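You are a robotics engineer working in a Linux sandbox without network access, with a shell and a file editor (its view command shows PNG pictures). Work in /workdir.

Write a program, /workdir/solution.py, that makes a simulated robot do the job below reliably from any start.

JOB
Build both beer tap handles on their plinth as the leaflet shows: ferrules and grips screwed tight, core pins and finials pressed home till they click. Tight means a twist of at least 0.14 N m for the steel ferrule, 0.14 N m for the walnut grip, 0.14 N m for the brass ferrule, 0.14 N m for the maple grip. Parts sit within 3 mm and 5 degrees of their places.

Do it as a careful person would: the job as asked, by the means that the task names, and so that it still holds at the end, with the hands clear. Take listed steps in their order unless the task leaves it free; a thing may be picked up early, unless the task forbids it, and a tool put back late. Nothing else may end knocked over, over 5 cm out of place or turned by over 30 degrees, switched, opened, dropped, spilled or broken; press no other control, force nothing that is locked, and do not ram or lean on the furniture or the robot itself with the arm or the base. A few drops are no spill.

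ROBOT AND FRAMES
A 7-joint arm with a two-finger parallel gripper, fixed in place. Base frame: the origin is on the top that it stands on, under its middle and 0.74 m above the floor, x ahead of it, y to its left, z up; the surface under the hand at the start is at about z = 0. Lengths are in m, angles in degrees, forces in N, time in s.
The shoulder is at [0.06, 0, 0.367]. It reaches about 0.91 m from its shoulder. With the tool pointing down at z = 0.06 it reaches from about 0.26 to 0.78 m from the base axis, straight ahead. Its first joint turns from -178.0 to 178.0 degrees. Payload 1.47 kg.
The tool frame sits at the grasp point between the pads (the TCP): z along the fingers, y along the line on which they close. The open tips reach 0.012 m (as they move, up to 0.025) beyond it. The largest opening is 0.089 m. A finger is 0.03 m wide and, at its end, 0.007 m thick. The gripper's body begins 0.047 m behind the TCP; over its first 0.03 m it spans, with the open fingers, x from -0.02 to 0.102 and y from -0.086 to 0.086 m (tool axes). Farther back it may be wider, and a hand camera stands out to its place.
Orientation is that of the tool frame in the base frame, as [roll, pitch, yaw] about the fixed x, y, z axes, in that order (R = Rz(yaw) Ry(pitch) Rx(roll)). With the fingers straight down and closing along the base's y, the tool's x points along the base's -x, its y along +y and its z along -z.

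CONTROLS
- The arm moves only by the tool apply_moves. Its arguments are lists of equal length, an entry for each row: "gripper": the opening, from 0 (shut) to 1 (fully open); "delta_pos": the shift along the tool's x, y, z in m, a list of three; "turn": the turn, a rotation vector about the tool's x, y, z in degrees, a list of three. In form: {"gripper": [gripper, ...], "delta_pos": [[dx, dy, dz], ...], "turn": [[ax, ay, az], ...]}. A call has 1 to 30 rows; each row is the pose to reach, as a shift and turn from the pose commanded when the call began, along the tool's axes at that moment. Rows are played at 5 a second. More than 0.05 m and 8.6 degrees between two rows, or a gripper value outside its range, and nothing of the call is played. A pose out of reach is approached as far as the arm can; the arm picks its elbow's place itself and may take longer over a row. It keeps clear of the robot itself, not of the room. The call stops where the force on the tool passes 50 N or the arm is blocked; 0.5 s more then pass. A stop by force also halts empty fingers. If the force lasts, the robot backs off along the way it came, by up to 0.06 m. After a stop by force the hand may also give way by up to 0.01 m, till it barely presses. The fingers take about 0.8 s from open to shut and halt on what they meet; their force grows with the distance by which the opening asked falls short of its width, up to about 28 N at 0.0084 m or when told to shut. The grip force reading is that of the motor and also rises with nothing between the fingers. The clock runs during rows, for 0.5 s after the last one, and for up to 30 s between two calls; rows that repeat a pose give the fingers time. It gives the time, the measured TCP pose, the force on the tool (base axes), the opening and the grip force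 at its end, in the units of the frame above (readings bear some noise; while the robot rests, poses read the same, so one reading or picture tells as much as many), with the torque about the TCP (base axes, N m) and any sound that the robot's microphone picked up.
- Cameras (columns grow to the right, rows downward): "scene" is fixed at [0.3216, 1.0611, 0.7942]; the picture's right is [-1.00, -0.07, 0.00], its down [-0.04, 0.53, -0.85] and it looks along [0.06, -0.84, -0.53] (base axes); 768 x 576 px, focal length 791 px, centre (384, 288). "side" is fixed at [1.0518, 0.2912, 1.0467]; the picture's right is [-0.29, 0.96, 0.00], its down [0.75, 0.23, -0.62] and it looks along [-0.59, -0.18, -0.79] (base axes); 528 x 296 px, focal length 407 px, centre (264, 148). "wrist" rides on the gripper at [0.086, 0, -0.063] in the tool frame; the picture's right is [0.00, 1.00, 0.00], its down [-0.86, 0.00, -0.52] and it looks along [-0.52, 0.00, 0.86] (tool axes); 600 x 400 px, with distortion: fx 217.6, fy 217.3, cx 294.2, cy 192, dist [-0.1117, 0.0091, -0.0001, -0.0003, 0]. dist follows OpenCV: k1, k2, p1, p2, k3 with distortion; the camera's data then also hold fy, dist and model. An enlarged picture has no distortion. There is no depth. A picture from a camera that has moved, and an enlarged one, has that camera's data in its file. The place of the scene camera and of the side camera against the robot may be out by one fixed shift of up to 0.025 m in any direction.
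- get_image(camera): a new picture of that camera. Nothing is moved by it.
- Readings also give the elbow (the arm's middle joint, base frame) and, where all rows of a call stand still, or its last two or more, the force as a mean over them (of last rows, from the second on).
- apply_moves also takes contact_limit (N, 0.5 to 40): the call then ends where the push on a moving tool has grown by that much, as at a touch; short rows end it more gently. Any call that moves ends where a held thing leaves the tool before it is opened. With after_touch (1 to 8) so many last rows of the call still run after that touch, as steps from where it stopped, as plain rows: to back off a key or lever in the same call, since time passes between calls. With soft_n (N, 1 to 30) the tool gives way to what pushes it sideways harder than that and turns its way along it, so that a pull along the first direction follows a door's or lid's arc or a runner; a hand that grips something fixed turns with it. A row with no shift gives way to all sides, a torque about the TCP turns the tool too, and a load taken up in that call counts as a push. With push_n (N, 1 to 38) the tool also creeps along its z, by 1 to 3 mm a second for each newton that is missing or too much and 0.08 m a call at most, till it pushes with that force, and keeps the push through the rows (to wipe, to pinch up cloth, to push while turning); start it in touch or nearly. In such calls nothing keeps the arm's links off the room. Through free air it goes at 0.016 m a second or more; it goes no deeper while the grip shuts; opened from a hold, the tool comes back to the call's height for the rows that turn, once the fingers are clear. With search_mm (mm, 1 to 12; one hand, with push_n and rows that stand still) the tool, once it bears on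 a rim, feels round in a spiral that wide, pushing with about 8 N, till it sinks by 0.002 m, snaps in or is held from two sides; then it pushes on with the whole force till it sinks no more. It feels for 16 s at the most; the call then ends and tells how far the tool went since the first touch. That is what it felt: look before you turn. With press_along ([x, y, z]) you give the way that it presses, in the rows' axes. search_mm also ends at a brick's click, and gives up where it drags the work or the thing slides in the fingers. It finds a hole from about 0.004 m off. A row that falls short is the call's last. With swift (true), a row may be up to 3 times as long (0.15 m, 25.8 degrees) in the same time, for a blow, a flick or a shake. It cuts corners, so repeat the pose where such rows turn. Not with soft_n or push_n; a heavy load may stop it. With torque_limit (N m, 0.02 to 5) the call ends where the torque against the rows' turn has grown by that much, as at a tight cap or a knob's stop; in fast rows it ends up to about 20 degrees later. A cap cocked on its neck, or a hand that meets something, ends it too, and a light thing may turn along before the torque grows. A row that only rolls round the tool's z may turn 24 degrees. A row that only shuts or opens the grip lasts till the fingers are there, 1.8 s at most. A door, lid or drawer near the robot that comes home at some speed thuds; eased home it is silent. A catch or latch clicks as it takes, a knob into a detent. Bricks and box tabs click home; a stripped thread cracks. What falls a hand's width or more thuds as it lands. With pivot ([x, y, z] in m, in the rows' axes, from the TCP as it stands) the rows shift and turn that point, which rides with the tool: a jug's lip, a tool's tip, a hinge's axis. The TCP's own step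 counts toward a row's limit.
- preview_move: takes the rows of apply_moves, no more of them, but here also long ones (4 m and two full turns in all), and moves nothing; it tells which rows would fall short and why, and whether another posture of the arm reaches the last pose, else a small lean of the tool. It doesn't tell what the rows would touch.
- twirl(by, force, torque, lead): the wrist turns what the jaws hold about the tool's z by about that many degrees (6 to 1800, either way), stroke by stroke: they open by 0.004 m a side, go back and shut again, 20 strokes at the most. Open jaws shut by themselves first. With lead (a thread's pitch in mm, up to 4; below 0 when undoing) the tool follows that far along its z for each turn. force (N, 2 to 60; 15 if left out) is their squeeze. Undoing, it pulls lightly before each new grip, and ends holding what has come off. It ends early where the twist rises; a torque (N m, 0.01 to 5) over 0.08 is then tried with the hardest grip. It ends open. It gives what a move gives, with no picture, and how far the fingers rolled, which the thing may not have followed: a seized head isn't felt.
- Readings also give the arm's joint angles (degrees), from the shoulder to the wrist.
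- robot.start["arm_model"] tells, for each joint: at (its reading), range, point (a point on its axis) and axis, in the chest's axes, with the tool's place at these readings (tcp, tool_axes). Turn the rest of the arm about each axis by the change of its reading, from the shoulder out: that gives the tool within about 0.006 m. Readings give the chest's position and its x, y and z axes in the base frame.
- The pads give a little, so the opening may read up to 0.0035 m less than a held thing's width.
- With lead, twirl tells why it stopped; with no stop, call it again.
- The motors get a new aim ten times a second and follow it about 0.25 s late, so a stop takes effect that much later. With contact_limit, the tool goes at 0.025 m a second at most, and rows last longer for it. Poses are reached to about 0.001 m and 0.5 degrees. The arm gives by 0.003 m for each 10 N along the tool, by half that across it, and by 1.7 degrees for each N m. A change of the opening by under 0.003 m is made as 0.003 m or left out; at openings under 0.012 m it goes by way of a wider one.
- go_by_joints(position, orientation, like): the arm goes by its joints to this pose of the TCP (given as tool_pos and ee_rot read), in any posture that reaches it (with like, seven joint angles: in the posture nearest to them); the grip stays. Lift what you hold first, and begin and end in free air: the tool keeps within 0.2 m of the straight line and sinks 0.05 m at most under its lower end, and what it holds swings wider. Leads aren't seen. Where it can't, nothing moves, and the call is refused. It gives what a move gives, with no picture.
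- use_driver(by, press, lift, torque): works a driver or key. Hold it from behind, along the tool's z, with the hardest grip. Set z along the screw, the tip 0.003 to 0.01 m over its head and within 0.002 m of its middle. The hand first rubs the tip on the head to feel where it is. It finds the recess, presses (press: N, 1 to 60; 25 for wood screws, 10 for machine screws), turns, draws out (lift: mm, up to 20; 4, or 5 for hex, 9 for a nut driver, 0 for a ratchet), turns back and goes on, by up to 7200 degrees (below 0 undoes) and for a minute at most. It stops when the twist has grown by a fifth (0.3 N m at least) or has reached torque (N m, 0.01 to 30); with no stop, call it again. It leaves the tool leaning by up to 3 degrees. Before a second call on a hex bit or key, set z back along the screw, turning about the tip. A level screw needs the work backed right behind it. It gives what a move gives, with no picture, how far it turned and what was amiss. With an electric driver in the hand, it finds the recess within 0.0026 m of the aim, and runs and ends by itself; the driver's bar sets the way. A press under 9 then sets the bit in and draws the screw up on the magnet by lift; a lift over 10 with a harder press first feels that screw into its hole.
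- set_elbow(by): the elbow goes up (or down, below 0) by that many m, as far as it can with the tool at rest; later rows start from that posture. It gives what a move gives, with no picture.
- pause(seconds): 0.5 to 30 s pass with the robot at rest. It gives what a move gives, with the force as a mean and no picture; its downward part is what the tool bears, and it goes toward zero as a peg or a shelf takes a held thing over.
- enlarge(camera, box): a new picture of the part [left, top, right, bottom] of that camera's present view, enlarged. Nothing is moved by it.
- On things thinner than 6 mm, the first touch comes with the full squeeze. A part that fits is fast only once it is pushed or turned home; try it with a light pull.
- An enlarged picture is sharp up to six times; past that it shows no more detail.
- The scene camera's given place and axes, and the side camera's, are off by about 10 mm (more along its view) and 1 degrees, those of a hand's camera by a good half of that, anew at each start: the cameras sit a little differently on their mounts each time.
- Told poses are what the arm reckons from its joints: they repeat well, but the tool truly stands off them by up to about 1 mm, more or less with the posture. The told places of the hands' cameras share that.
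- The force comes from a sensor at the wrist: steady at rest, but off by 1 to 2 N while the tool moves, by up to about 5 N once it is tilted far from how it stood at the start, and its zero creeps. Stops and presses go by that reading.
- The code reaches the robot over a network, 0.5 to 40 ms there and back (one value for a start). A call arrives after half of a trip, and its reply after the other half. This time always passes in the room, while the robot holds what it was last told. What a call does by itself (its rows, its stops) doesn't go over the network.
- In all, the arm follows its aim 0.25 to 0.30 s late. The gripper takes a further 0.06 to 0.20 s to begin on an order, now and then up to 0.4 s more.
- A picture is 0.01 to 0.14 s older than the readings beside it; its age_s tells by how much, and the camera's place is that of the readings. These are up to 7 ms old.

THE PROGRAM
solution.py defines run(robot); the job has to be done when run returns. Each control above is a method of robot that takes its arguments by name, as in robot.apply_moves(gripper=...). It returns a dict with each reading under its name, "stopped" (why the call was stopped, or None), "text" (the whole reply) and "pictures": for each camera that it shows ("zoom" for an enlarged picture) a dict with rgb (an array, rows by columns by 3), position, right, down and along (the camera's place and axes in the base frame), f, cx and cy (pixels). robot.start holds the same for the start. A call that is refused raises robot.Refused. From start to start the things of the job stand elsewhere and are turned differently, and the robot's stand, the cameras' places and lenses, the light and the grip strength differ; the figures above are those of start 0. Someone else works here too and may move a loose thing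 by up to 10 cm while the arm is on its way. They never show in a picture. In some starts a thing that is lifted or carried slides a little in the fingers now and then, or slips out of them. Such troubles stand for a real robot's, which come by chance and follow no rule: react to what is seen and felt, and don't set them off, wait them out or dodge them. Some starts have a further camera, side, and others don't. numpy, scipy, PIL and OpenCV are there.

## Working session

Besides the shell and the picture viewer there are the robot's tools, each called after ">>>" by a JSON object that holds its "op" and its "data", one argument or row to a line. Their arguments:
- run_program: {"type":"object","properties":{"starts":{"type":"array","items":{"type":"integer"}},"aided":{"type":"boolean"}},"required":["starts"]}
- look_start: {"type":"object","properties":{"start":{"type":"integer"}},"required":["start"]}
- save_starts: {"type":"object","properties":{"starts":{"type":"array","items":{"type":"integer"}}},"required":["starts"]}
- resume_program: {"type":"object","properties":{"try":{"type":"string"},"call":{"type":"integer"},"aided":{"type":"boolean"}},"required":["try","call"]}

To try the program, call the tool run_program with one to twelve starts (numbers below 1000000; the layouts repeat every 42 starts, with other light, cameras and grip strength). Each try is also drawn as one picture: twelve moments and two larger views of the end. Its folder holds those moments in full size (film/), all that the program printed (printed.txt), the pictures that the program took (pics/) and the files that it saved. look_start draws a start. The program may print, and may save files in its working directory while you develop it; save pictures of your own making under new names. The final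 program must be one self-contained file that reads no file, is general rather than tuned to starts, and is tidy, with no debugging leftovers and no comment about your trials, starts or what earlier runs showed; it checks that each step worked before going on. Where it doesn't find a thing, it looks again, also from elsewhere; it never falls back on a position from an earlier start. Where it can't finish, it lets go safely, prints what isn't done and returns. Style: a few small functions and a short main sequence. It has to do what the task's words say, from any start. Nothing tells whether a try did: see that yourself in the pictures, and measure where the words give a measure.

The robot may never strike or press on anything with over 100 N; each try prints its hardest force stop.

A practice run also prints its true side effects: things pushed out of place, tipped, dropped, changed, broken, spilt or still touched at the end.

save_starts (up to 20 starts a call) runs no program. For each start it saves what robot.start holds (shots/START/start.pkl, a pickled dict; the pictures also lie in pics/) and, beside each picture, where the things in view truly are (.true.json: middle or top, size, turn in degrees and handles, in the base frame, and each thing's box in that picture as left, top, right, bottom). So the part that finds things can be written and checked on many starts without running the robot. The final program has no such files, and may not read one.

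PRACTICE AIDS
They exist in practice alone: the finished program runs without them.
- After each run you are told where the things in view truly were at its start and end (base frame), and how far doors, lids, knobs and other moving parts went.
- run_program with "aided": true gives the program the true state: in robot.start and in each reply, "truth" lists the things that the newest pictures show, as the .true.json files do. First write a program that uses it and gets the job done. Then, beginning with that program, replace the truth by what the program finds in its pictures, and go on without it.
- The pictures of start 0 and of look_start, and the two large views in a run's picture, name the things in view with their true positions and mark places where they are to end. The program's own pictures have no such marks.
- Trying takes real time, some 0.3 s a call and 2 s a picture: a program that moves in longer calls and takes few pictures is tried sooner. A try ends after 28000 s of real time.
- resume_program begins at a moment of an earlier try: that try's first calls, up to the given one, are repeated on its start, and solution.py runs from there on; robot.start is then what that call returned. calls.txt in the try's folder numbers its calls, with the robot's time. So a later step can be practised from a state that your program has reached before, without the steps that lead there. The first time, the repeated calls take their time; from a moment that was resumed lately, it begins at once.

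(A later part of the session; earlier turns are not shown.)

```bash
cd /workdir && wc -l src/*.py dev/trace.py && cat src/a_head.py src/b_shape.py src/c_models.py src/d_view.py
```

```text
   58 src/a_head.py
  102 src/b_shape.py
   42 src/c_models.py
  181 src/d_view.py
  196 src/e_arm.py
   83 src/f_room.py
  148 src/g_travel.py
   95 src/h_find.py
  169 src/i_parts.py
   64 src/j_stock.py
  188 src/k_grasp.py
  239 src/l_build.py
  126 dev/trace.py
 1691 total
"""Builds the two beer tap handles on their plinth, in the order of the leaflet.

Things are found by fitting the outlines of their known shapes to pictures of the hand camera. A part that lies is
stood up on a free spot first, so that every part is fitted with the fingers pointing down its axis.
"""
import collections
import contextlib
import copy
import functools
import heapq
import itertools

import cv2
import numpy as np
from numpy.linalg import norm
from scipy import ndimage, optimize
from scipy.spatial import cKDTree
from scipy.spatial.transform import Rotation

MM = 0.001
X, Y, Z = np.eye(3)


# ---------------------------------------------------------------- geometry

def unit(v):
    return v / np.maximum(norm(v, axis=-1, keepdims=True), 1e-12)


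def turn(axis, degrees):
    return Rotation.from_rotvec(np.multiply.outer(np.radians(degrees), axis)).as_matrix()


def heading(v):
    return np.degrees(np.arctan2(v[1], v[0]))


def level(degrees):
    return turn(Z, degrees) @ X


def angle(a, b):
    return np.degrees(np.arccos(np.clip(np.sum(unit(a) * unit(b), axis=-1), -1, 1)))


def frame_along(axis):
    """A rotation whose z is the given axis."""
    side = unit(np.cross(Y if abs(axis[1]) < 0.9 else X, axis))
    return np.column_stack([side, np.cross(axis, side), axis])


def grid(*ranges):
    return np.stack(np.meshgrid(*ranges, indexing="ij"), -1).reshape(-1, len(ranges))


def span(reach, step):
    return np.arange(-round(reach / step), round(reach / step) + 1) * step


class Shape:
    """Boxes (low corner, high corner) and turned profiles (origin, [(radius, height), ...]), given in mm."""

    def __init__(self, boxes=(), lathes=(), step=1.5):
        self.boxes = [np.array(box) * MM for box in boxes]
        self.lathes = [(np.array(origin) * MM, np.array(profile) * MM) for origin, profile in lathes]
        self.step = step * MM
        edges = [edge for box in self.boxes for edge in self.box_edges(*box)]
        edges += [ring for lathe in self.lathes for ring in self.rings(*lathe)]
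        self.point, self.tangent, self.face_a, self.face_b = np.concatenate(edges, axis=1)
        self.sharp = angle(self.face_a, self.face_b) > 28
        self.walls = np.array([wall for lathe in self.lathes for wall in self.wall_samples(*lathe)]).reshape(-1, 6)

    def box_edges(self, low, high):
        for along, side_a, side_b in itertools.product(range(3), (0, 1), (0, 1)):
            a, b = (along + 1) % 3, (along + 2) % 3
            places = np.arange(low[along] + self.step / 2, high[along], self.step)
            edge = np.zeros((4, len(places), 3))
            edge[0, :, along], edge[0, :, a], edge[0, :, b] = places, (low, high)[side_a][a], (low, high)[side_b][b]
            edge[1, :, along], edge[2, :, a], edge[3, :, b] = 1, 2 * side_a - 1, 2 * side_b - 1
            yield edge

    def rings(self, origin, profile):
        faces = unit(np.diff(profile, axis=0))[:, ::-1] * [1, -1]
        for (radius, height), below, above in zip(profile[1:-1], faces, faces[1:]):
            out = level(np.linspace(0, 360, max(12, int(2 * np.pi * radius / self.step)), endpoint=False))
            yield np.array([origin + radius * out + height * Z, np.cross(Z, out),
                            below[0] * out + below[1] * Z, above[0] * out + above[1] * Z])

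    def wall_samples(self, origin, profile):
        for start, end in zip(profile, profile[1:]):
            outward, upward = unit(end - start)[::-1] * [1, -1]
            count = max(1, round(norm(end - start) / self.step))
            for share in (np.arange(count) + 0.5) / count if outward > 0.1 else ():
                radius, height = start + share * (end - start)
                yield *(origin + height * Z), radius, outward, upward

    def inside(self, points):
        """Which points lie in the solid; holes count as filled."""
        found = np.zeros(points.shape[:-1], bool)
        for low, high in self.boxes:
            found |= np.all((points > low) & (points < high), axis=-1)
        for origin, profile in self.lathes:
            rim = profile[profile[:, 1].argmin():len(profile) - profile[::-1, 1].argmax()]
            local = points - origin
            found |= np.hypot(local[..., 0], local[..., 1]) < np.interp(local[..., 2], *rim.T[::-1], left=0, right=0)
        return found

    def outline(self, eye):
        """Points, tangents and (on the silhouette only) outward normals of the edges seen from eye."""
        sight = eye - self.point
        sees_a, sees_b = np.sum(sight * self.face_a, 1) > 0, np.sum(sight * self.face_b, 1) > 0
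        rim = sees_a != sees_b
        keep = rim | (sees_a & self.sharp)
        parts = [(self.point[keep], self.tangent[keep], ((self.face_a + self.face_b) * rim[:, None])[keep])]
        centre, (radius, outward, upward) = self.walls[:, :3], self.walls[:, 3:].T
        sight = eye - centre
        cosine = (radius * outward - upward * sight[:, 2]) / (outward * norm(sight[:, :2], axis=1) + 1e-9)
        ok = abs(cosine) < 1
        for side in (-1, 1):
            bearing = np.arctan2(sight[ok, 1], sight[ok, 0]) + side * np.arccos(cosine[ok])
            out = np.column_stack([np.cos(bearing), np.sin(bearing), 0 * bearing])
            parts.append((centre[ok] + radius[ok, None] * out, outward[ok, None] * Z - upward[ok, None] * out,
                          outward[ok, None] * out + upward[ok, None] * Z))
        point, tangent, normal = (np.concatenate(column) for column in zip(*parts))
        ray = point + unit(eye - point) * (np.array([2.5, 5, 8, 13, 20, 30]) * MM)[:, None, None] + normal * 0.3 * MM
        seen = ~self.inside(ray).any(0)
        return point[seen], tangent[seen], normal[seen]

    def rest(self, rotation):
        """How high the origin is over the top that the shape rests on."""
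        return -np.min(rotation[..., 2, :] @ self.point.T, axis=-1)

    def surface(self):
        """Points all over the solid, for keeping clear of it."""
        clouds = [grid(*(np.linspace(a, b, int((b - a) / (2 * self.step)) + 2) for a, b in zip(low, high)))
                  for low, high in self.boxes]
        clouds = [c[(c == c.max(0)).any(1) | (c == c.min(0))[:, :2].any(1)] for c in clouds]
        clouds += [wall[:3] + wall[3] * level(np.linspace(0, 360, int(3 * wall[3] / self.step) + 2))
                   for wall in self.walls[::2]]
        return np.concatenate(clouds + [self.point[::2]])


def turned(*profile, waist, lean):
    """A turned part about its middle; the profile runs from the axis at the foot round to the axis at the top.

    It is gripped at the height waist, and rocks back onto its foot when let go at up to lean degrees.
    """
    radii, heights = np.transpose(profile)
    length = heights.min() + heights.max()
    shape = Shape(lathes=[((0, 0, -length / 2), profile)])
    shape.length, shape.radius = length * MM, radii.max() * MM
    shape.waist, shape.lean = (waist - length / 2) * MM, lean
    shape.two_faced = np.array_equal(radii, radii[::-1])
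    return shape


def bored(*wall, **handling):
    foot, top = wall[0][1], wall[-1][1]
    return turned((5.7, foot + 3), (5.7, foot), *wall, (5.7, top), (5.7, top - 3), **handling)


SOCKET = (5, 4), (5, 1), (6.1, 0)
FERRULE = turned(*SOCKET, (12.1, 0), (13, 1.2), (13, 16.7), (10.8, 24), (3.2, 24), (3.2, 36.8), (0, 36.8),
                 waist=14, lean=20)
GRIP = bored((11.3, 0), (13, 10), (14.9, 25), (16.4, 40), (17, 50), (16.9, 57), (15.6, 62), waist=50, lean=5)
PIN = turned((0, 0), (4.9, 0), (4.9, 98), (0, 98), waist=62, lean=0)
WIDE_COLLAR, SLIM_COLLAR = (bored((radius, 0.3), (radius, 11.7), waist=10, lean=30) for radius in (17.8, 15.8))
BARREL = bored((15.5, 0), (17.6, 6), (19.5, 14), (19.8, 21), (19.5, 28), (17.6, 36), (15.5, 42), waist=21, lean=15)
HOP_CONE = bored((15, 0), (19.6, 9), (17.6, 17.3), (20.5, 18.3), (16.9, 25.4), (19.8, 26.4), (13.6, 35.4), (16.6, 36.4),
                 (12, 42), waist=19, lean=12)
BALL = turned(*SOCKET, (8.9, 0), (12.8, 5), (14.2, 10), (14.5, 15), (13.8, 20), (11.5, 25), (7.5, 28.3), (3, 29.3),
              (0, 29.3), waist=15, lean=24)
ACORN = turned(*SOCKET, (12.7, 0), (13.2, 1), (13.9, 10), (12.4, 17.5), (10.6, 22.5), (7.6, 27), (4.4, 30.2), (1.8, 31.8),
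               (0, 32), waist=10, lean=20)
STUD_OFFSET, STUD_TOP, PIN_HOLDER = 0.052, 0.038, np.array([0, 0.098, 0.063])
STUD = [(0, 0), (15.3, 0), (15.3, 2), (4.8, 2), (4.8, 16), (0, 16)]
PLINTH = Shape([((-99.8, -39.8, 0), (99.8, 39.8, 21.3)), ((-120, -12, 0), (-100, 12, 2)), ((100, -12, 0), (120, 12, 2))],
               [((side * 52, 0, 22), STUD) for side in (-1, 1)], step=2)
RACK = Shape([((-70, -120, 0), (70, 120, 13.7)), ((-20, 83, 13.7), (20, 113, 39.6))], step=3)
LEAFLET = Shape([((-210, 0, 0), (210, 3, 297))], step=6)
LEAFLET_FOOT = Shape([((-210, 0, 0), (210, 193, 5))], step=6)
STAND = Shape([((-180, -128, 75), (140, 205, 100))], [((0, 0, 0), [(0, 0), (120, 0), (120, 75), (0, 75)])], step=6)

# The parts in the leaflet's order. A part's foot ends at the height home, after being screwed or pressed down by travel.
Part = collections.namedtuple("Part", "name handle shape home fixing travel colour")
STEEL, BRASS = (-0.05, 0.01, -0.01), (-0.3, 0.26, -0.85)
PARTS = {row[0]: Part(*row) for row in (
    ("steel ferrule", "steel", FERRULE, 0.024, "screw", 0.005, STEEL),
    ("brass ferrule", "brass", FERRULE, 0.024, "screw", 0.005, BRASS),
    ("walnut grip", "steel", GRIP, 0.048, "screw", 0.005, (-0.17, 0.33, -0.23)),
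    ("maple grip", "brass", GRIP, 0.048, "screw", 0.005, (0.3, 0.15, -0.24)),
    ("steel pin", "steel", PIN, 0.092, "press", 0.006, STEEL),
    ("brass pin", "brass", PIN, 0.092, "press", 0.006, BRASS),
    ("red collar", "steel", WIDE_COLLAR, 0.110, None, 0, (-0.45, 0.92, -0.06)),
    ("black collar", "brass", WIDE_COLLAR, 0.110, None, 0, (-0.75, 0.02, 0.02)),
    ("barrel", "steel", BARREL, 0.122, None, 0, (-0.15, 0.31, -0.39)),
    ("hop cone", "brass", HOP_CONE, 0.122, None, 0, (-0.25, -0.32, -0.66)),
    ("white collar", "steel", SLIM_COLLAR, 0.164, None, 0, (0.4, 0.03, -0.04)),
    ("blue collar", "brass", SLIM_COLLAR, 0.164, None, 0, (-0.3, -0.34, 0.49)),
    ("steel finial", "steel", BALL, 0.176, "press", 0.002, STEEL),
    ("brass finial", "brass", ACORN, 0.176, "press", 0.002, BRASS))}

# ---------------------------------------------------------------- pictures

class View:
    """An enlarged (distortion-free) picture of the hand camera; mount is the camera's error, shared by all views."""

    def __init__(self, picture, mount):
        axes = np.column_stack([picture["right"], picture["down"], picture["along"]])
        self.told_axes, self.told_eye = Rotation.from_matrix(axes).as_matrix(), np.array(picture["position"])
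        self.mount, self.f = mount, picture["f"]
        self.middle = np.array([picture["cx"], picture["cy"]]) - 0.5
        self.size = np.array(picture["rgb"].shape[1::-1])
        red, green, blue = np.log(picture["rgb"].astype(np.float32) + 12).transpose(2, 0, 1)
        self.tones = cv2.GaussianBlur(np.dstack([(red + 2 * green + blue) / 4, red - green, blue - green]), (0, 0), 0.9)
        dx, dy = (cv2.Sobel(self.tones, cv2.CV_32F, *order) / 8 for order in ((1, 0), (0, 1)))
        power = np.sum(dx * dx + dy * dy, axis=2)
        self.faint = max(0.012, 2.5 * float(np.sqrt(np.median(power))))
        doubled = np.dstack([np.sum(dx * dx - dy * dy, axis=2), 2 * np.sum(dx * dy, axis=2)])
        across = np.arctan2(doubled[..., 1], doubled[..., 0]) / 2
        step = np.dstack([np.cos(across), np.sin(across)])
        pixels = np.dstack(np.meshgrid(*map(np.arange, self.size)))
        crest = (power >= self.read(power, pixels + step)) & (power > self.read(power, pixels - step))
        self.crests = doubled * (crest / (power + self.faint ** 2))[..., None].astype(np.float32)
        self.blur, self.spread = None, None

    @property
    def axes(self):
        return self.told_axes @ Rotation.from_rotvec(self.mount[:3]).as_matrix()

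    @property
    def eye(self):
        return self.told_eye + self.told_axes @ self.mount[3:]

    def project(self, points):
        local = (points - self.eye) @ self.axes
        return self.middle + self.f * local[..., :2] / np.maximum(local[..., 2:], 0.01)

    def pixel_size(self, point):
        return max((point - self.eye) @ self.axes[:, 2], 0.01) / self.f

    def shows(self, pixels, margin=2):
        return np.all((pixels > margin) & (pixels < self.size - 1 - margin), axis=-1)

    @staticmethod
    def read(image, pixels):
        flat = pixels.reshape(-1, 2).astype(np.float32)
        flat = np.pad(flat, ((0, -len(flat) % 512), (0, 0))).reshape(-1, 512, 2)
        values = cv2.remap(image, flat, None, cv2.INTER_LINEAR)
        return values.reshape(-1, *image.shape[2:])[:pixels.size // 2].reshape(pixels.shape[:-1] + image.shape[2:])

    def edges(self, blur):
        """Edge directions as doubled angles, of length 1 on a clear edge and spread over blur pixels."""
        blur = max(1.0, round(2 * blur) / 2)
        if blur != self.blur:
            spread = cv2.GaussianBlur(self.crests, (0, 0), blur) * (2.5 * blur)
            self.blur, self.spread = blur, spread / np.maximum(cv2.magnitude(*cv2.split(spread)), 1)[..., None]
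        return self.spread

    def outline(self, shape, rotation, place):
        """The shape's outline: points, their unit normals in the picture, and which lie on the silhouette."""
        point, tangent, outward = (v @ rotation.T for v in shape.outline((self.eye - place) @ rotation))
        pixel, along, out = self.project(place + point + MM * np.array([0 * point, tangent, outward]))
        normal = unit(along - pixel)[:, ::-1] * [1, -1]
        normal *= np.where(np.sum(normal * (out - pixel), axis=1) < 0, -1, 1)[:, None]
        return place + point, normal, outward.any(axis=1)

    def edge_match(self, pixels, normals, blur):
        doubled = np.column_stack([normals[:, 0] ** 2 - normals[:, 1] ** 2, 2 * normals[:, 0] * normals[:, 1]])
        return np.einsum("...nk,nk->...n", self.read(self.edges(blur), pixels), doubled.astype(np.float32))

    def edge_offsets(self, pixels, normals, reach):
        """How far along each normal the likeliest edge lies, in pixels, and how clear it is."""
        steps = span(reach + 2, 1)
        lanes = np.array([-1.5, 0, 1.5])[:, None, None, None] * (normals[:, ::-1] * [1, -1])[:, None]
        tones = self.read(self.tones, pixels[:, None] + steps[:, None] * normals[:, None] + lanes).mean(0)
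        slope = norm(tones[:, 2:] - tones[:, :-2], axis=2) / 2
        before, here, after = slope[:, :-2], slope[:, 1:-1], slope[:, 2:]
        offset = steps[2:-2] + (before - after) / np.minimum(2 * (before - 2 * here + after), -1e-9)
        clear = here / (here + 1.5 * self.faint) * ((here >= before) & (here > after) & (here > 0.4 * self.faint))
        best = np.arange(len(pixels)), np.argmax(clear * np.exp(-(steps[2:-2] / reach) ** 2), axis=1)
        return offset[best] * (clear[best] > 0), clear[best]


# ---------------------------------------------------------------- fitting shapes to pictures

class Thing:
    """A shape at a pose; freedom holds, as rows, the turns and shifts that a fit may give it."""

    def __init__(self, name, shape, place, rotation, freedom=np.eye(6)):
        self.name, self.shape, self.place, self.rotation, self.freedom = name, shape, place, rotation, freedom
        self.score = self.evidence = 0.0

    @property
    def axis(self):
        return self.rotation[:, 2]

    def at(self, local):
        return self.place + local @ self.rotation.T

    def covers(self, points):
        return self.shape.inside((points - self.place) @ self.rotation)


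ON_BENCH = np.eye(6)[[2, 3, 4]]


def edge_equations(thing, view, slip, reach):
    """Linear equations that draw the outline onto the edges; columns: thing's twist, mount's twist, view's slip."""
    points, normals, _ = view.outline(thing.shape, thing.rotation, thing.place)
    pixels, size = view.project(points) + slip * view.f, view.pixel_size(thing.place)
    reach = max(reach / size, 1.5)
    seen = view.shows(pixels, reach + 3)
    if seen.sum() < 10:
        return np.zeros((0, 14)), np.zeros(0)
    points, normals = points[seen], normals[seen]
    offset, clear = view.edge_offsets(pixels[seen], normals, reach)
    local = (points - view.eye) @ view.axes
    pull = np.column_stack([normals, -np.sum(normals * local[:, :2], axis=1) / local[:, 2]]) / local[:, 2:]
    world = pull @ view.axes.T
    rows = np.hstack([np.cross(points - thing.place, world), world, -np.cross(local, pull), -pull, normals]) * view.f
    weight = np.sqrt(clear / (1 + (3 * offset / reach) ** 2)) / max(reach, 2)
    return rows * weight[:, None], offset * weight


def best_slip(thing, view, reach):
    """The shift of the whole outline, up to reach (m), that lays it best on the picture's edges."""
    points, normals, _ = view.outline(thing.shape, thing.rotation, thing.place)
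    size = view.pixel_size(thing.place)
    shifts = grid(*[span(reach, reach / 12)] * 2) / size
    match = view.edge_match(view.project(points[::2]) + shifts[:, None], normals[::2], reach / 12 / size)
    return shifts[match.sum(1).argmax()] / view.f


def fit(things, views, reaches, calibrate=False, astray=0):
    """Move the things (and, if asked, the camera's mount) till their outlines lie on the pictures' edges.

    With astray, each picture may at first show the first thing that far (m) from where it is expected.
    """
    starts = np.cumsum([6 + 2 * len(views)] + [len(thing.freedom) for thing in things])
    slips = np.array([best_slip(things[0], view, astray) if astray else (0.0, 0.0) for view in views])
    mount = views[0].mount
    prior = np.r_[np.array([0.01, 0.01, 0.01, 0.007, 0.007, 0.012]) * (1 if calibrate else 1e-5), np.full(slips.size, 0.0015)] ** -2
    for reach in reaches:
        matrix = np.diag(np.r_[prior, np.concatenate([t.freedom ** 2 @ ([20] * 3 + [2e4] * 3) for t in things])])
        target = np.r_[-prior * np.r_[mount * calibrate, slips.ravel()], np.zeros(starts[-1] - starts[0])]
        for (i, thing), (k, view) in itertools.product(enumerate(things), enumerate(views)):
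            rows, offsets = edge_equations(thing, view, slips[k], reach * MM)
            rows = np.hstack([rows[:, :6] @ thing.freedom.T, rows[:, 6:]])
            columns = np.r_[starts[i]:starts[i + 1], 0:6, 6 + 2 * k, 7 + 2 * k]
            matrix[np.ix_(columns, columns)] += rows.T @ rows
            target[columns] += rows.T @ offsets
        step = np.linalg.solve(matrix, target)
        mount += step[:6] * calibrate
        slips += step[6:starts[0]].reshape(-1, 2)
        for i, thing in enumerate(things):
            twist = step[starts[i]:starts[i + 1]] @ thing.freedom
            thing.rotation = Rotation.from_rotvec(twist[:3]).as_matrix() @ thing.rotation
            thing.place = thing.place + twist[3:]
    for thing in things:
        match = np.concatenate([outline_match(thing, *pair) for pair in zip(views, slips)] + [[0]])
        thing.score, thing.evidence = match.mean(), np.sum(match - 0.3) / len(views)
    return slips


def outline_match(thing, view, slip):
    points, normals, _ = view.outline(thing.shape, thing.rotation, thing.place)
    pixels = view.project(points) + slip * view.f
    return view.edge_match(pixels, normals, 0.5 * MM / view.pixel_size(thing.place))[view.shows(pixels)]


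def search(shape, views, rotations, places, blur, samples=60):
    """How well the outline matches the pictures' edges, for each rotation (rows) and place to rest on (columns)."""
    middle = places.mean(0)
    total, count = np.zeros((2, len(rotations), len(places)))
    for view, (i, rotation) in itertools.product(views, enumerate(rotations)):
        points, normals, _ = view.outline(shape, rotation, middle + shape.rest(rotation) * Z)
        some = np.linspace(0, len(points) - 1, samples).astype(int)
        pixels = view.project(points[some] - middle + places[:, None])
        total[i] += view.edge_match(pixels, normals[some], blur / view.pixel_size(middle)).sum(1)
        count[i] += view.shows(pixels).sum(1)
    return total / (count + samples / 4)
```

```bash
cd /workdir && cat src/e_arm.py src/f_room.py src/g_travel.py
```

```text
# ---------------------------------------------------------------- the arm

SHOULDER = np.array([0.06, 0, 0.367])
MAST = np.array([-0.09, 0.19])
OPEN = 0.0888
CAMERA = np.array([0.086, 0, -0.063])
LINKS = np.array([[0, 0, 0], [0, 0, 0], [0.0525, 0, 0.293], [-0.0775, 0, 0.3425], [0, 0, 0], [-0.076, 0, 0.2468], [0, 0, 0]])
ROLLS = np.arange(-168, 169, 2.0)
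UNROLLED = turn(Z, 180 - ROLLS)


def down(yaw, tilt=0):
    """Fingers down with the camera side toward yaw; a positive tilt raises that side."""
    return turn(Z, yaw) @ np.diag([1.0, -1, -1]) @ turn(Y, tilt)


def polar(place):
    return heading(place - SHOULDER), norm((place - SHOULDER)[:2])


def from_polar(bearing, radius, height):
    return SHOULDER * [1, 1, 0] + radius * level(bearing) + height * Z


def rotation_vector(rotation):
    return Rotation.from_matrix(rotation).as_rotvec(degrees=True)


def lean_and_roll(place, rotation):
    """A tool orientation as a lean of the fingers and a roll of the wrist, seen from the arm's bearing."""
    own = turn(Z, -polar(place)[0]) @ rotation
    lean = unit(np.cross(-Z, own[:, 2])) * angle(-Z, own[:, 2])
    return lean, heading(Rotation.from_rotvec(-lean, degrees=True).apply(own[:, 0]))


def skeleton(joints):
    """The elbow, the wrist joint and the tool's pose in this posture."""
    places, rotation = [SHOULDER], np.eye(3)
    for axis, degrees, link in zip(itertools.cycle((Z, Y)), joints, LINKS):
        rotation = rotation @ turn(axis, degrees)
        places.append(places[-1] + rotation @ link)
    return places[3], places[4], (places[-1], rotation @ turn(Z, 180))


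def tool_pose(joints):
    return skeleton(joints)[2]


def posture_after(joints, pose):
    """The posture that the arm comes to as it goes by rows to a pose nearby."""
    def miss(change):
        place, rotation = tool_pose(joints + change)
        return np.r_[(place - pose[0]) / MM, 5 * rotation_vector(rotation.T @ pose[1]), 0.05 * change]

    return joints + optimize.least_squares(miss, 0 * joints, method="lm", xtol=1e-3).x


def posture(place, rotation, twisted=0):
    """Joint angles for a pose, or None: the elbow on top, the wrist off the bench, the forearm's twist near twisted."""
    hands = rotation @ UNROLLED
    wrist = place - hands @ LINKS[5] - SHOULDER
    upper, fore = (complex(link[2], link[0]) for link in LINKS[2:4])
    reach, bearing = wrist[:, 2] + 1j * norm(wrist[:, :2], axis=1), heading(wrist.T)
    cosine = (abs(reach) ** 2 - abs(upper) ** 2 - abs(fore) ** 2) / abs(2 * upper * fore)
    elbow = np.arccos(np.clip(cosine, -1, 1)) + np.angle(upper / fore)
    shoulder, elbow = np.degrees([np.angle(reach / (upper + fore * np.exp(1j * elbow))), elbow])
    rest = (turn(Z, bearing) @ turn(Y, shoulder + elbow)).transpose(0, 2, 1) @ hands
    twist, bend = np.degrees(np.arctan2([-rest[:, 0, 1], -rest[:, 2, 0]], [rest[:, 1, 1], rest[:, 2, 2]]))
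    misfit = abs(rest[:, 2, 1])
    fine = (misfit < 0.05) & (cosine < 0.96) & (elbow < 186) & (abs(twist) < 165) & (bend > -78)
    fine &= wrist[:, 2] + SHOULDER[2] > 0.11
    if fine.any():
        costs = misfit + ((twist - twisted) / 400) ** 2 + 10 * ~fine
        return np.array([bearing, shoulder, 0 * ROLLS, elbow, twist, bend, ROLLS])[:, costs.argmin()]


def past_the_mast(joints):
    """The posture with the elbow swung aside where it would come near the mast of the robot's stand."""
    pose, swivel = tool_pose(joints), np.array([5, 0, -6, 0, -4, 0, 3]) * np.sign(joints[0] + 58.5)
    for _ in range(10):
        if joints[1] < -43 and norm(skeleton(joints)[0][:2] - MAST) < 0.135:
            joints = posture_after(joints + swivel, pose)
    return joints


def line(start, goal, step=0.04):
    """Poses along the straight way from start to goal."""
    twist = rotation_vector(start[1].T @ goal[1])
    count = int(max(norm(goal[0] - start[0]) / step, norm(twist) / 8)) + 1
    return [(start[0] + share * (goal[0] - start[0]), start[1] @ turn(unit(twist), share * norm(twist)))
            for share in np.arange(1, count + 1) / count]


def sweep(start, goal):
    """The postures that are passed as the joints turn evenly from one to the other."""
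    return np.linspace(start, goal, int(norm((goal - start) * [2, 2, 1, 2, 1, 1, 0.5]) / 8) + 2)


def camera_frame(point, place, rotation):
    return ((point - place) @ rotation - CAMERA) @ turn(Y, -31.1) @ turn(Z, 90)


class Trouble(Exception):
    """A step did not go as it should."""


class Arm:
    def __init__(self, robot):
        self.robot, self.state = robot, robot.start
        self.opening, self.clicks, self.came_from = min(self.width, OPEN), 0, self.place
        self.lens, self.mount = robot.start["pictures"]["wrist"], np.zeros(6)

    @property
    def place(self):
        return np.array(self.state["tool_pos"])

    @property
    def rotation(self):
        return Rotation.from_euler("xyz", self.state["ee_rot"], degrees=True).as_matrix()

    @property
    def pose(self):
        return self.place, self.rotation

    @property
    def width(self):
        return self.state["grip_width"]

    @property
    def joints(self):
        return np.array(self.state["joint angles"])

    @property
    def slipped(self):
        return "left the tool" in str(self.state["stopped"])

    def call(self, control, **arguments):
        self.came_from, self.state = self.place, getattr(self.robot, control)(**arguments)
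        self.clicks += any(sound in str(self.state.get("heard")) for sound in ("snap", "click"))
        if any(word in str(self.state["stopped"]) for word in ("passed its limit", "blocked")):
            raise Trouble("the arm met something")
        if self.slipped:
            raise Trouble("it slipped")
        return self.state

    def rows(self, poses):
        place, rotation = self.pose
        return {"gripper": [float(np.clip(self.opening / OPEN, 0, 1))] * len(poses),
                "delta_pos": [((p - place) @ rotation).tolist() for p, _ in poses],
                "turn": [rotation_vector(rotation.T @ r).tolist() for _, r in poses]}

    def follow(self, poses, **options):
        """Play the poses in calls of a length and a total turn that the robot takes; ends at a stop."""
        for first in range(0, len(poses), 20):
            if self.call("apply_moves", **self.rows(poses[first:first + 20]), **options)["stopped"]:
                break
        return self.state

    def can_follow(self, poses):
        """Whether the robot foresees no row falling short; a preview takes few rows, but long ones."""
        stride = len(poses) // 30 + 1
        with contextlib.suppress(self.robot.Refused):
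            return not self.robot.preview_move(**self.rows(poses[::-stride][::-1])).get("would fall short")

    def move(self, place, rotation=None, step=0.04, **options):
        return self.follow(line(self.pose, (place, self.rotation if rotation is None else rotation), step), **options)

    def swing(self, pose, joints, halvings=3):
        """Go to the pose by the joints; where the robot declines that, by rows along the same way, or by halves."""
        angles = Rotation.from_matrix(pose[1]).as_euler("xyz", degrees=True)
        try:
            self.call("go_by_joints", position=pose[0].tolist(), orientation=angles.tolist(), like=joints.tolist())
        except self.robot.Refused:
            corners = [self.pose, *map(tool_pose, sweep(self.joints, joints)[1:-1]), pose]
            poses = [pose for pair in itertools.pairwise(corners) for pose in line(*pair)]
            middle = (self.joints + joints) / 2
            if self.can_follow(poses):
                self.follow(poses)
            elif halvings and self.swing(tool_pose(middle), middle, halvings - 1):
                self.swing(pose, joints, halvings - 1)
        return norm(self.place - pose[0]) < 0.01

    def grip(self, opening):
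        self.opening = opening
        return self.follow([self.pose])

    def picture(self, point, half):
        """An enlarged picture of the hand camera that reaches half (m) above and below the point."""
        lens, local = self.lens, camera_frame(point, *self.pose)
        flat = np.clip(local[:2] / max(local[2], 0.01), -1.6, 1.6)
        pixel = [lens["cx"], lens["cy"]] + lens["f"] * flat * np.polyval([*lens["dist"][1::-1], 1], flat @ flat)
        reach = np.clip(lens["f"] * half / norm(local), 34, 190) * np.array([1.5, 1])
        pixel = np.clip(pixel, reach, lens["rgb"].shape[1::-1] - reach)
        box = np.r_[pixel - reach, pixel + reach].tolist()
        return View(self.robot.enlarge(camera="wrist", box=box)["pictures"]["zoom"], self.mount)


# ---------------------------------------------------------------- keeping clear

def tip_reach(width):
    """How far the fingertips stand beyond the TCP at this opening."""
    return np.sqrt(0.055 ** 2 - (0.0355 - (OPEN - width) / 2) ** 2) - 0.030


def hand_boxes(opening, width):
    """One half (y > 0) of the hand, over its stroke from opening to width and drawn out backward along its way in.

    Each row holds a low corner, a high corner and the room that this piece needs besides.
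    """
    inner, outer, tips = width / 2, opening / 2, tip_reach(width)
    return np.array([(-0.015, inner, -0.3, 0.015, outer + 0.007, tips, 0),
                     (-0.015, inner, -0.3, 0.015, outer + 0.014, tips - 0.011, 0),
                     (-0.016, inner, -0.3, 0.016, outer + 0.028, tips - 0.036, 0.002),
                     (-0.020, 0, -0.3, 0.020, max(outer + 0.042, 0.055), -0.035, 0.002),
                     (0, 0, -0.3, 0.104, 0.027, -0.047, 0.004),
                     (-0.040, 0, -0.3, 0.040, 0.055, -0.075, 0.003),
                     (-0.062, 0, -0.3, 0.050, 0.025, -0.088, 0.003),
                     (-0.050, 0, -0.3, 0.050, 0.050, -0.130, 0.006)])


def box_corners(boxes):
    return np.concatenate([grid(box[[0, 3]], [-box[4], box[4]], box[[2, 5]]) for box in boxes])


def wrist_of(place, rotation):
    """The middle of the wrist; its joint lies 0.076 m off the tool's axis, to any side."""
    return place - 0.246 * rotation[:, 2]


def stretch(place, rotation):
    """How far the wrist joint is from the shoulder."""
    local = (wrist_of(place, rotation) - SHOULDER) @ rotation
    return np.hypot(norm(local[:2]) - 0.076, local[2])


def within_reach(place, rotation, least=0.135):
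    return least < stretch(place, rotation) < 0.635 and polar(wrist_of(place, rotation))[1] > 0.055 + least


def segment_distance(points, start, end):
    share = np.clip((points - start) @ (end - start) / max(norm(end - start) ** 2, 1e-9), 0, 1)
    return norm(points - start - share[:, None] * (end - start), axis=1)


class Room:
    """What the hand has to keep clear of: the things, the bench and the walls behind and beside the plinth."""

    def __init__(self, things):
        self.plinth = next((thing for thing in things if thing.shape is PLINTH), None)
        self.points = np.concatenate([thing.at(thing.shape.surface) for thing in things])
        self.sparse = self.points[self.points[:, 2] > 0.015][::4]

    def wall_gap(self, points):
        if self.plinth is None:
            return 1.0
        return np.min([0.53, 0.33] - ((points - self.plinth.place) @ self.plinth.rotation)[:, :2])

    def arm_gap(self, joints):
        elbow, wrist, _ = skeleton(joints)
        return min(segment_distance(self.sparse, wrist, elbow).min(), self.wall_gap(wrist[None])) - 0.07

    def gap(self, place, rotation, boxes, enough=0.03):
        """The least distance between the hand at this pose and anything in the room, up to enough."""
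        corners = place + box_corners(boxes) @ rotation.T
        near = np.all((self.points > corners.min(0) - enough) & (self.points < corners.max(0) + enough), axis=1)
        local = (self.points[near] - place) @ rotation
        local[:, 1] = abs(local[:, 1])
        outside = np.maximum(np.maximum(boxes[:, None, :3] - local, local - boxes[:, None, 3:6]), 0)
        gaps = np.sqrt(np.einsum("bnk,bnk->bn", outside, outside).min(axis=1, initial=1))
        gaps = np.minimum(gaps, corners[:, 2].reshape(len(boxes), -1).min(axis=1) + 0.002) - boxes[:, 6]
        return min(gaps.min(), self.wall_gap(corners), enough)

    def passes(self, postures, boxes, wanted):
        return all(min(self.gap(*tool_pose(joints), boxes), self.arm_gap(joints)) > wanted for joints in postures)

    def hides(self, point, eye, radius):
        above = self.sparse[self.sparse[:, 2] > point[2] + 0.04]
        return bool((segment_distance(above, point, eye) < radius).any())


# ---------------------------------------------------------------- getting about

class Job:
    """The arm, and where everything was last seen."""

    def __init__(self, robot):
        self.arm = Arm(robot)
        self.things = {"stand": Thing("stand", STAND, np.zeros(3), np.eye(3))}
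        self.studs, self.grey, self.first_detail = {}, np.zeros(3), None
        self.held, self.chance = None, np.random.default_rng(0)
        self.left_at, self.foot_at, self.fastened, self.mounted = {}, -Z, set(), []

    def room(self, *without):
        return Room([thing for name, thing in self.things.items() if name not in without])

    def boxes(self):
        """The hand as it is now, with a box round what it holds."""
        if self.held is None:
            return hand_boxes(self.arm.opening, self.arm.opening)
        load = self.held.at(self.held.shape.surface)
        box = [load[:, 0].min(), 0, load[:, 2].min(), *abs(load[:, :2]).max(0), load[:, 2].max(), 0]
        return np.vstack([hand_boxes(self.arm.width, self.arm.width), box])


# A route's first pose is in free air; the others are to be reached from there.
Route = collections.namedtuple("Route", "cost poses choice", defaults=[None])


def by_cost(routes, surcharge):
    """The routes from the cheapest on; the surcharge, slow to work out, is asked for no more of them than need be."""
    waiting = []
    for i, route in enumerate(sorted(routes, key=lambda route: route.cost)):
        while waiting and waiting[0][0] <= route.cost:
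            yield heapq.heappop(waiting)[2]
        cost = route.cost + surcharge(route)
        if cost < np.inf:
            heapq.heappush(waiting, (cost, i, route._replace(cost=cost)))
    yield from (route for _, _, route in sorted(waiting))


def crowding(room, poses, boxes, wanted):
    """The surcharge for poses that have less room than wanted or fold the arm tight; infinite where they cannot be had."""
    gap = wanted
    for pose in sorted(poses, key=lambda pose: pose[0][2]):
        gap = min(gap, room.gap(*pose, boxes, wanted) if within_reach(*pose, 0.11) else 0)
        if gap < MM or (joints := posture(*pose)) is None or room.arm_gap(joints) < 0.01:
            return np.inf
    return 2.5 * (1 - gap / wanted) ** 2 + 3 * any(not within_reach(*pose) for pose in poses)


def raised(pose, height):
    """The pose lifted to at least this height, and drawn to where the arm reaches it with ease."""
    (bearing, radius), height = polar(pose[0]), max(height, pose[0][2])
    radii = sorted(np.r_[radius, np.arange(0.2, 0.8, 0.02)], key=lambda other: abs(other - radius))
    places = (from_polar(bearing, other, height) for other in radii if other >= 0.2)
    return next((place for place in places if within_reach(place, pose[1])), pose[0]), pose[1]


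def way_to(job, poses):
    """Rows up, swings across and rows down to the first pose: as low as the things allow, and nearer in if need be."""
    room, boxes, arm = job.room(), job.boxes(), job.arm
    twisted = posture(*min(poses, key=lambda pose: pose[0][2]))[4]
    for wanted, detour, height in itertools.product((0.028, 0.012, 0.002), (False, True), np.arange(0.08, 0.46, 0.03)):
        first, last = raised(arm.pose, height), raised(poses[0], height)
        bearings = [polar(pose[0])[0] for pose in (first, last) if detour]
        corners = [(from_polar(bearing, 0.33, max(height, 0.3)), down(bearing)) for bearing in bearings] + [last]
        postures, downward = [posture(*pose, twisted) for pose in corners], line(last, poses[0])
        if all(joints is not None for joints in postures) and room.passes(postures, boxes, wanted):
            postures = [past_the_mast(joints) for joints in postures]
            legs = itertools.pairwise([posture_after(arm.joints, first)] + postures)
            if (all(room.passes(sweep(*leg), boxes, wanted) for leg in legs)
                    and all(room.gap(*pose, boxes) > 0 for pose in downward)):
                return line(arm.pose, first), zip(corners, postures), downward


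def alike(a, b):
    return norm(a[0] - b[0]) < 0.06 and norm(rotation_vector(a[1].T @ b[1])) < 20


def go_to(job, poses):
    """Go to the first of the poses if the arm can reach all of them; returns whether it did."""
    arm = job.arm
    if any(posture(*pose) is None for pose in poses):
        return False
    way = way_to(job, poses)
    if not way and abs(arm.joints[2]) > 40:
        arm.move(*raised(arm.pose, 0.35))
        arm.call("set_elbow", by=0.3)
        way = way_to(job, poses)
    if not way:
        return False
    up, swings, downward = way
    if norm(up[-1][0] - arm.place) > 2 * MM:
        arm.follow(up)
    if not all(arm.swing(*swing) for swing in swings) or len(poses) > 1 and not arm.can_follow(downward + poses[1:]):
        return False
    if norm(poses[0][0] - arm.place) > 2 * MM:
        arm.follow(downward)
    return norm(arm.place - poses[0][0]) < 0.004


def enter(job, routes):
    """Go to the beginning of the first route that the arm can follow, and return that route."""
    tried = []
    for route in routes:
        if not any(alike(route.poses[0], pose) for pose in tried):
            if go_to(job, route.poses):
                return route
            tried.append(route.poses[0])
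            if len(tried) > 12:
                break
    raise Trouble("no way to get the hand there")


def view_poses(point, height, lean):
    """Tool poses, all round a point, from which the hand camera sees it clear of the fingers."""
    for direction in range(0, 360, 20):
        bearing, radius = polar(point + (height - point[2]) * np.tan(np.radians(lean)) * level(direction))
        eye = from_polar(bearing, np.clip(radius, 0.345, 0.76), height)
        wanted = np.degrees(np.arctan2((point - eye) @ level(bearing), height - point[2])) + 15
        for tilt in np.arange(np.clip(wanted, -5, 35), -6, -5):
            place, rotation = eye - down(bearing, tilt) @ CAMERA, down(bearing, tilt)
            if polar(wrist_of(place, rotation))[1] > 0.26:
                across, downward, depth = camera_frame(point, place, rotation)
                if -0.7 < downward / depth < 0.08 and abs(across / depth) < 1 and within_reach(place, rotation):
                    yield place, rotation
                break


def look(job, point, half, count=2, height=0.38, lean=25):
    """Pictures of a point from several sides, as far apart as can be."""
    room, views, sights = job.room(), [], []
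    poses = [pose for pose in view_poses(point, height, lean) if room.gap(*pose, job.boxes()) > 0.029]
    eyes = [place + rotation @ CAMERA for place, rotation in poses]
    hidden = [room.hides(point, eye, min(half / 2, 0.03)) for eye in eyes]
    left = list(range(len(poses)))
    while left and len(views) < count:
        best = max(left, key=lambda i: min([angle(eyes[i] - point, sight) for sight in sights] + [2 * lean])
                   - 25 * norm(poses[i][0] - job.arm.place) - 40 * hidden[i])
        left.remove(best)
        if go_to(job, [poses[best]]):
            views.append(job.arm.picture(point, half))
            sights.append(eyes[best] - point)
    if not views:
        raise Trouble("no place to look from")
    return views
```

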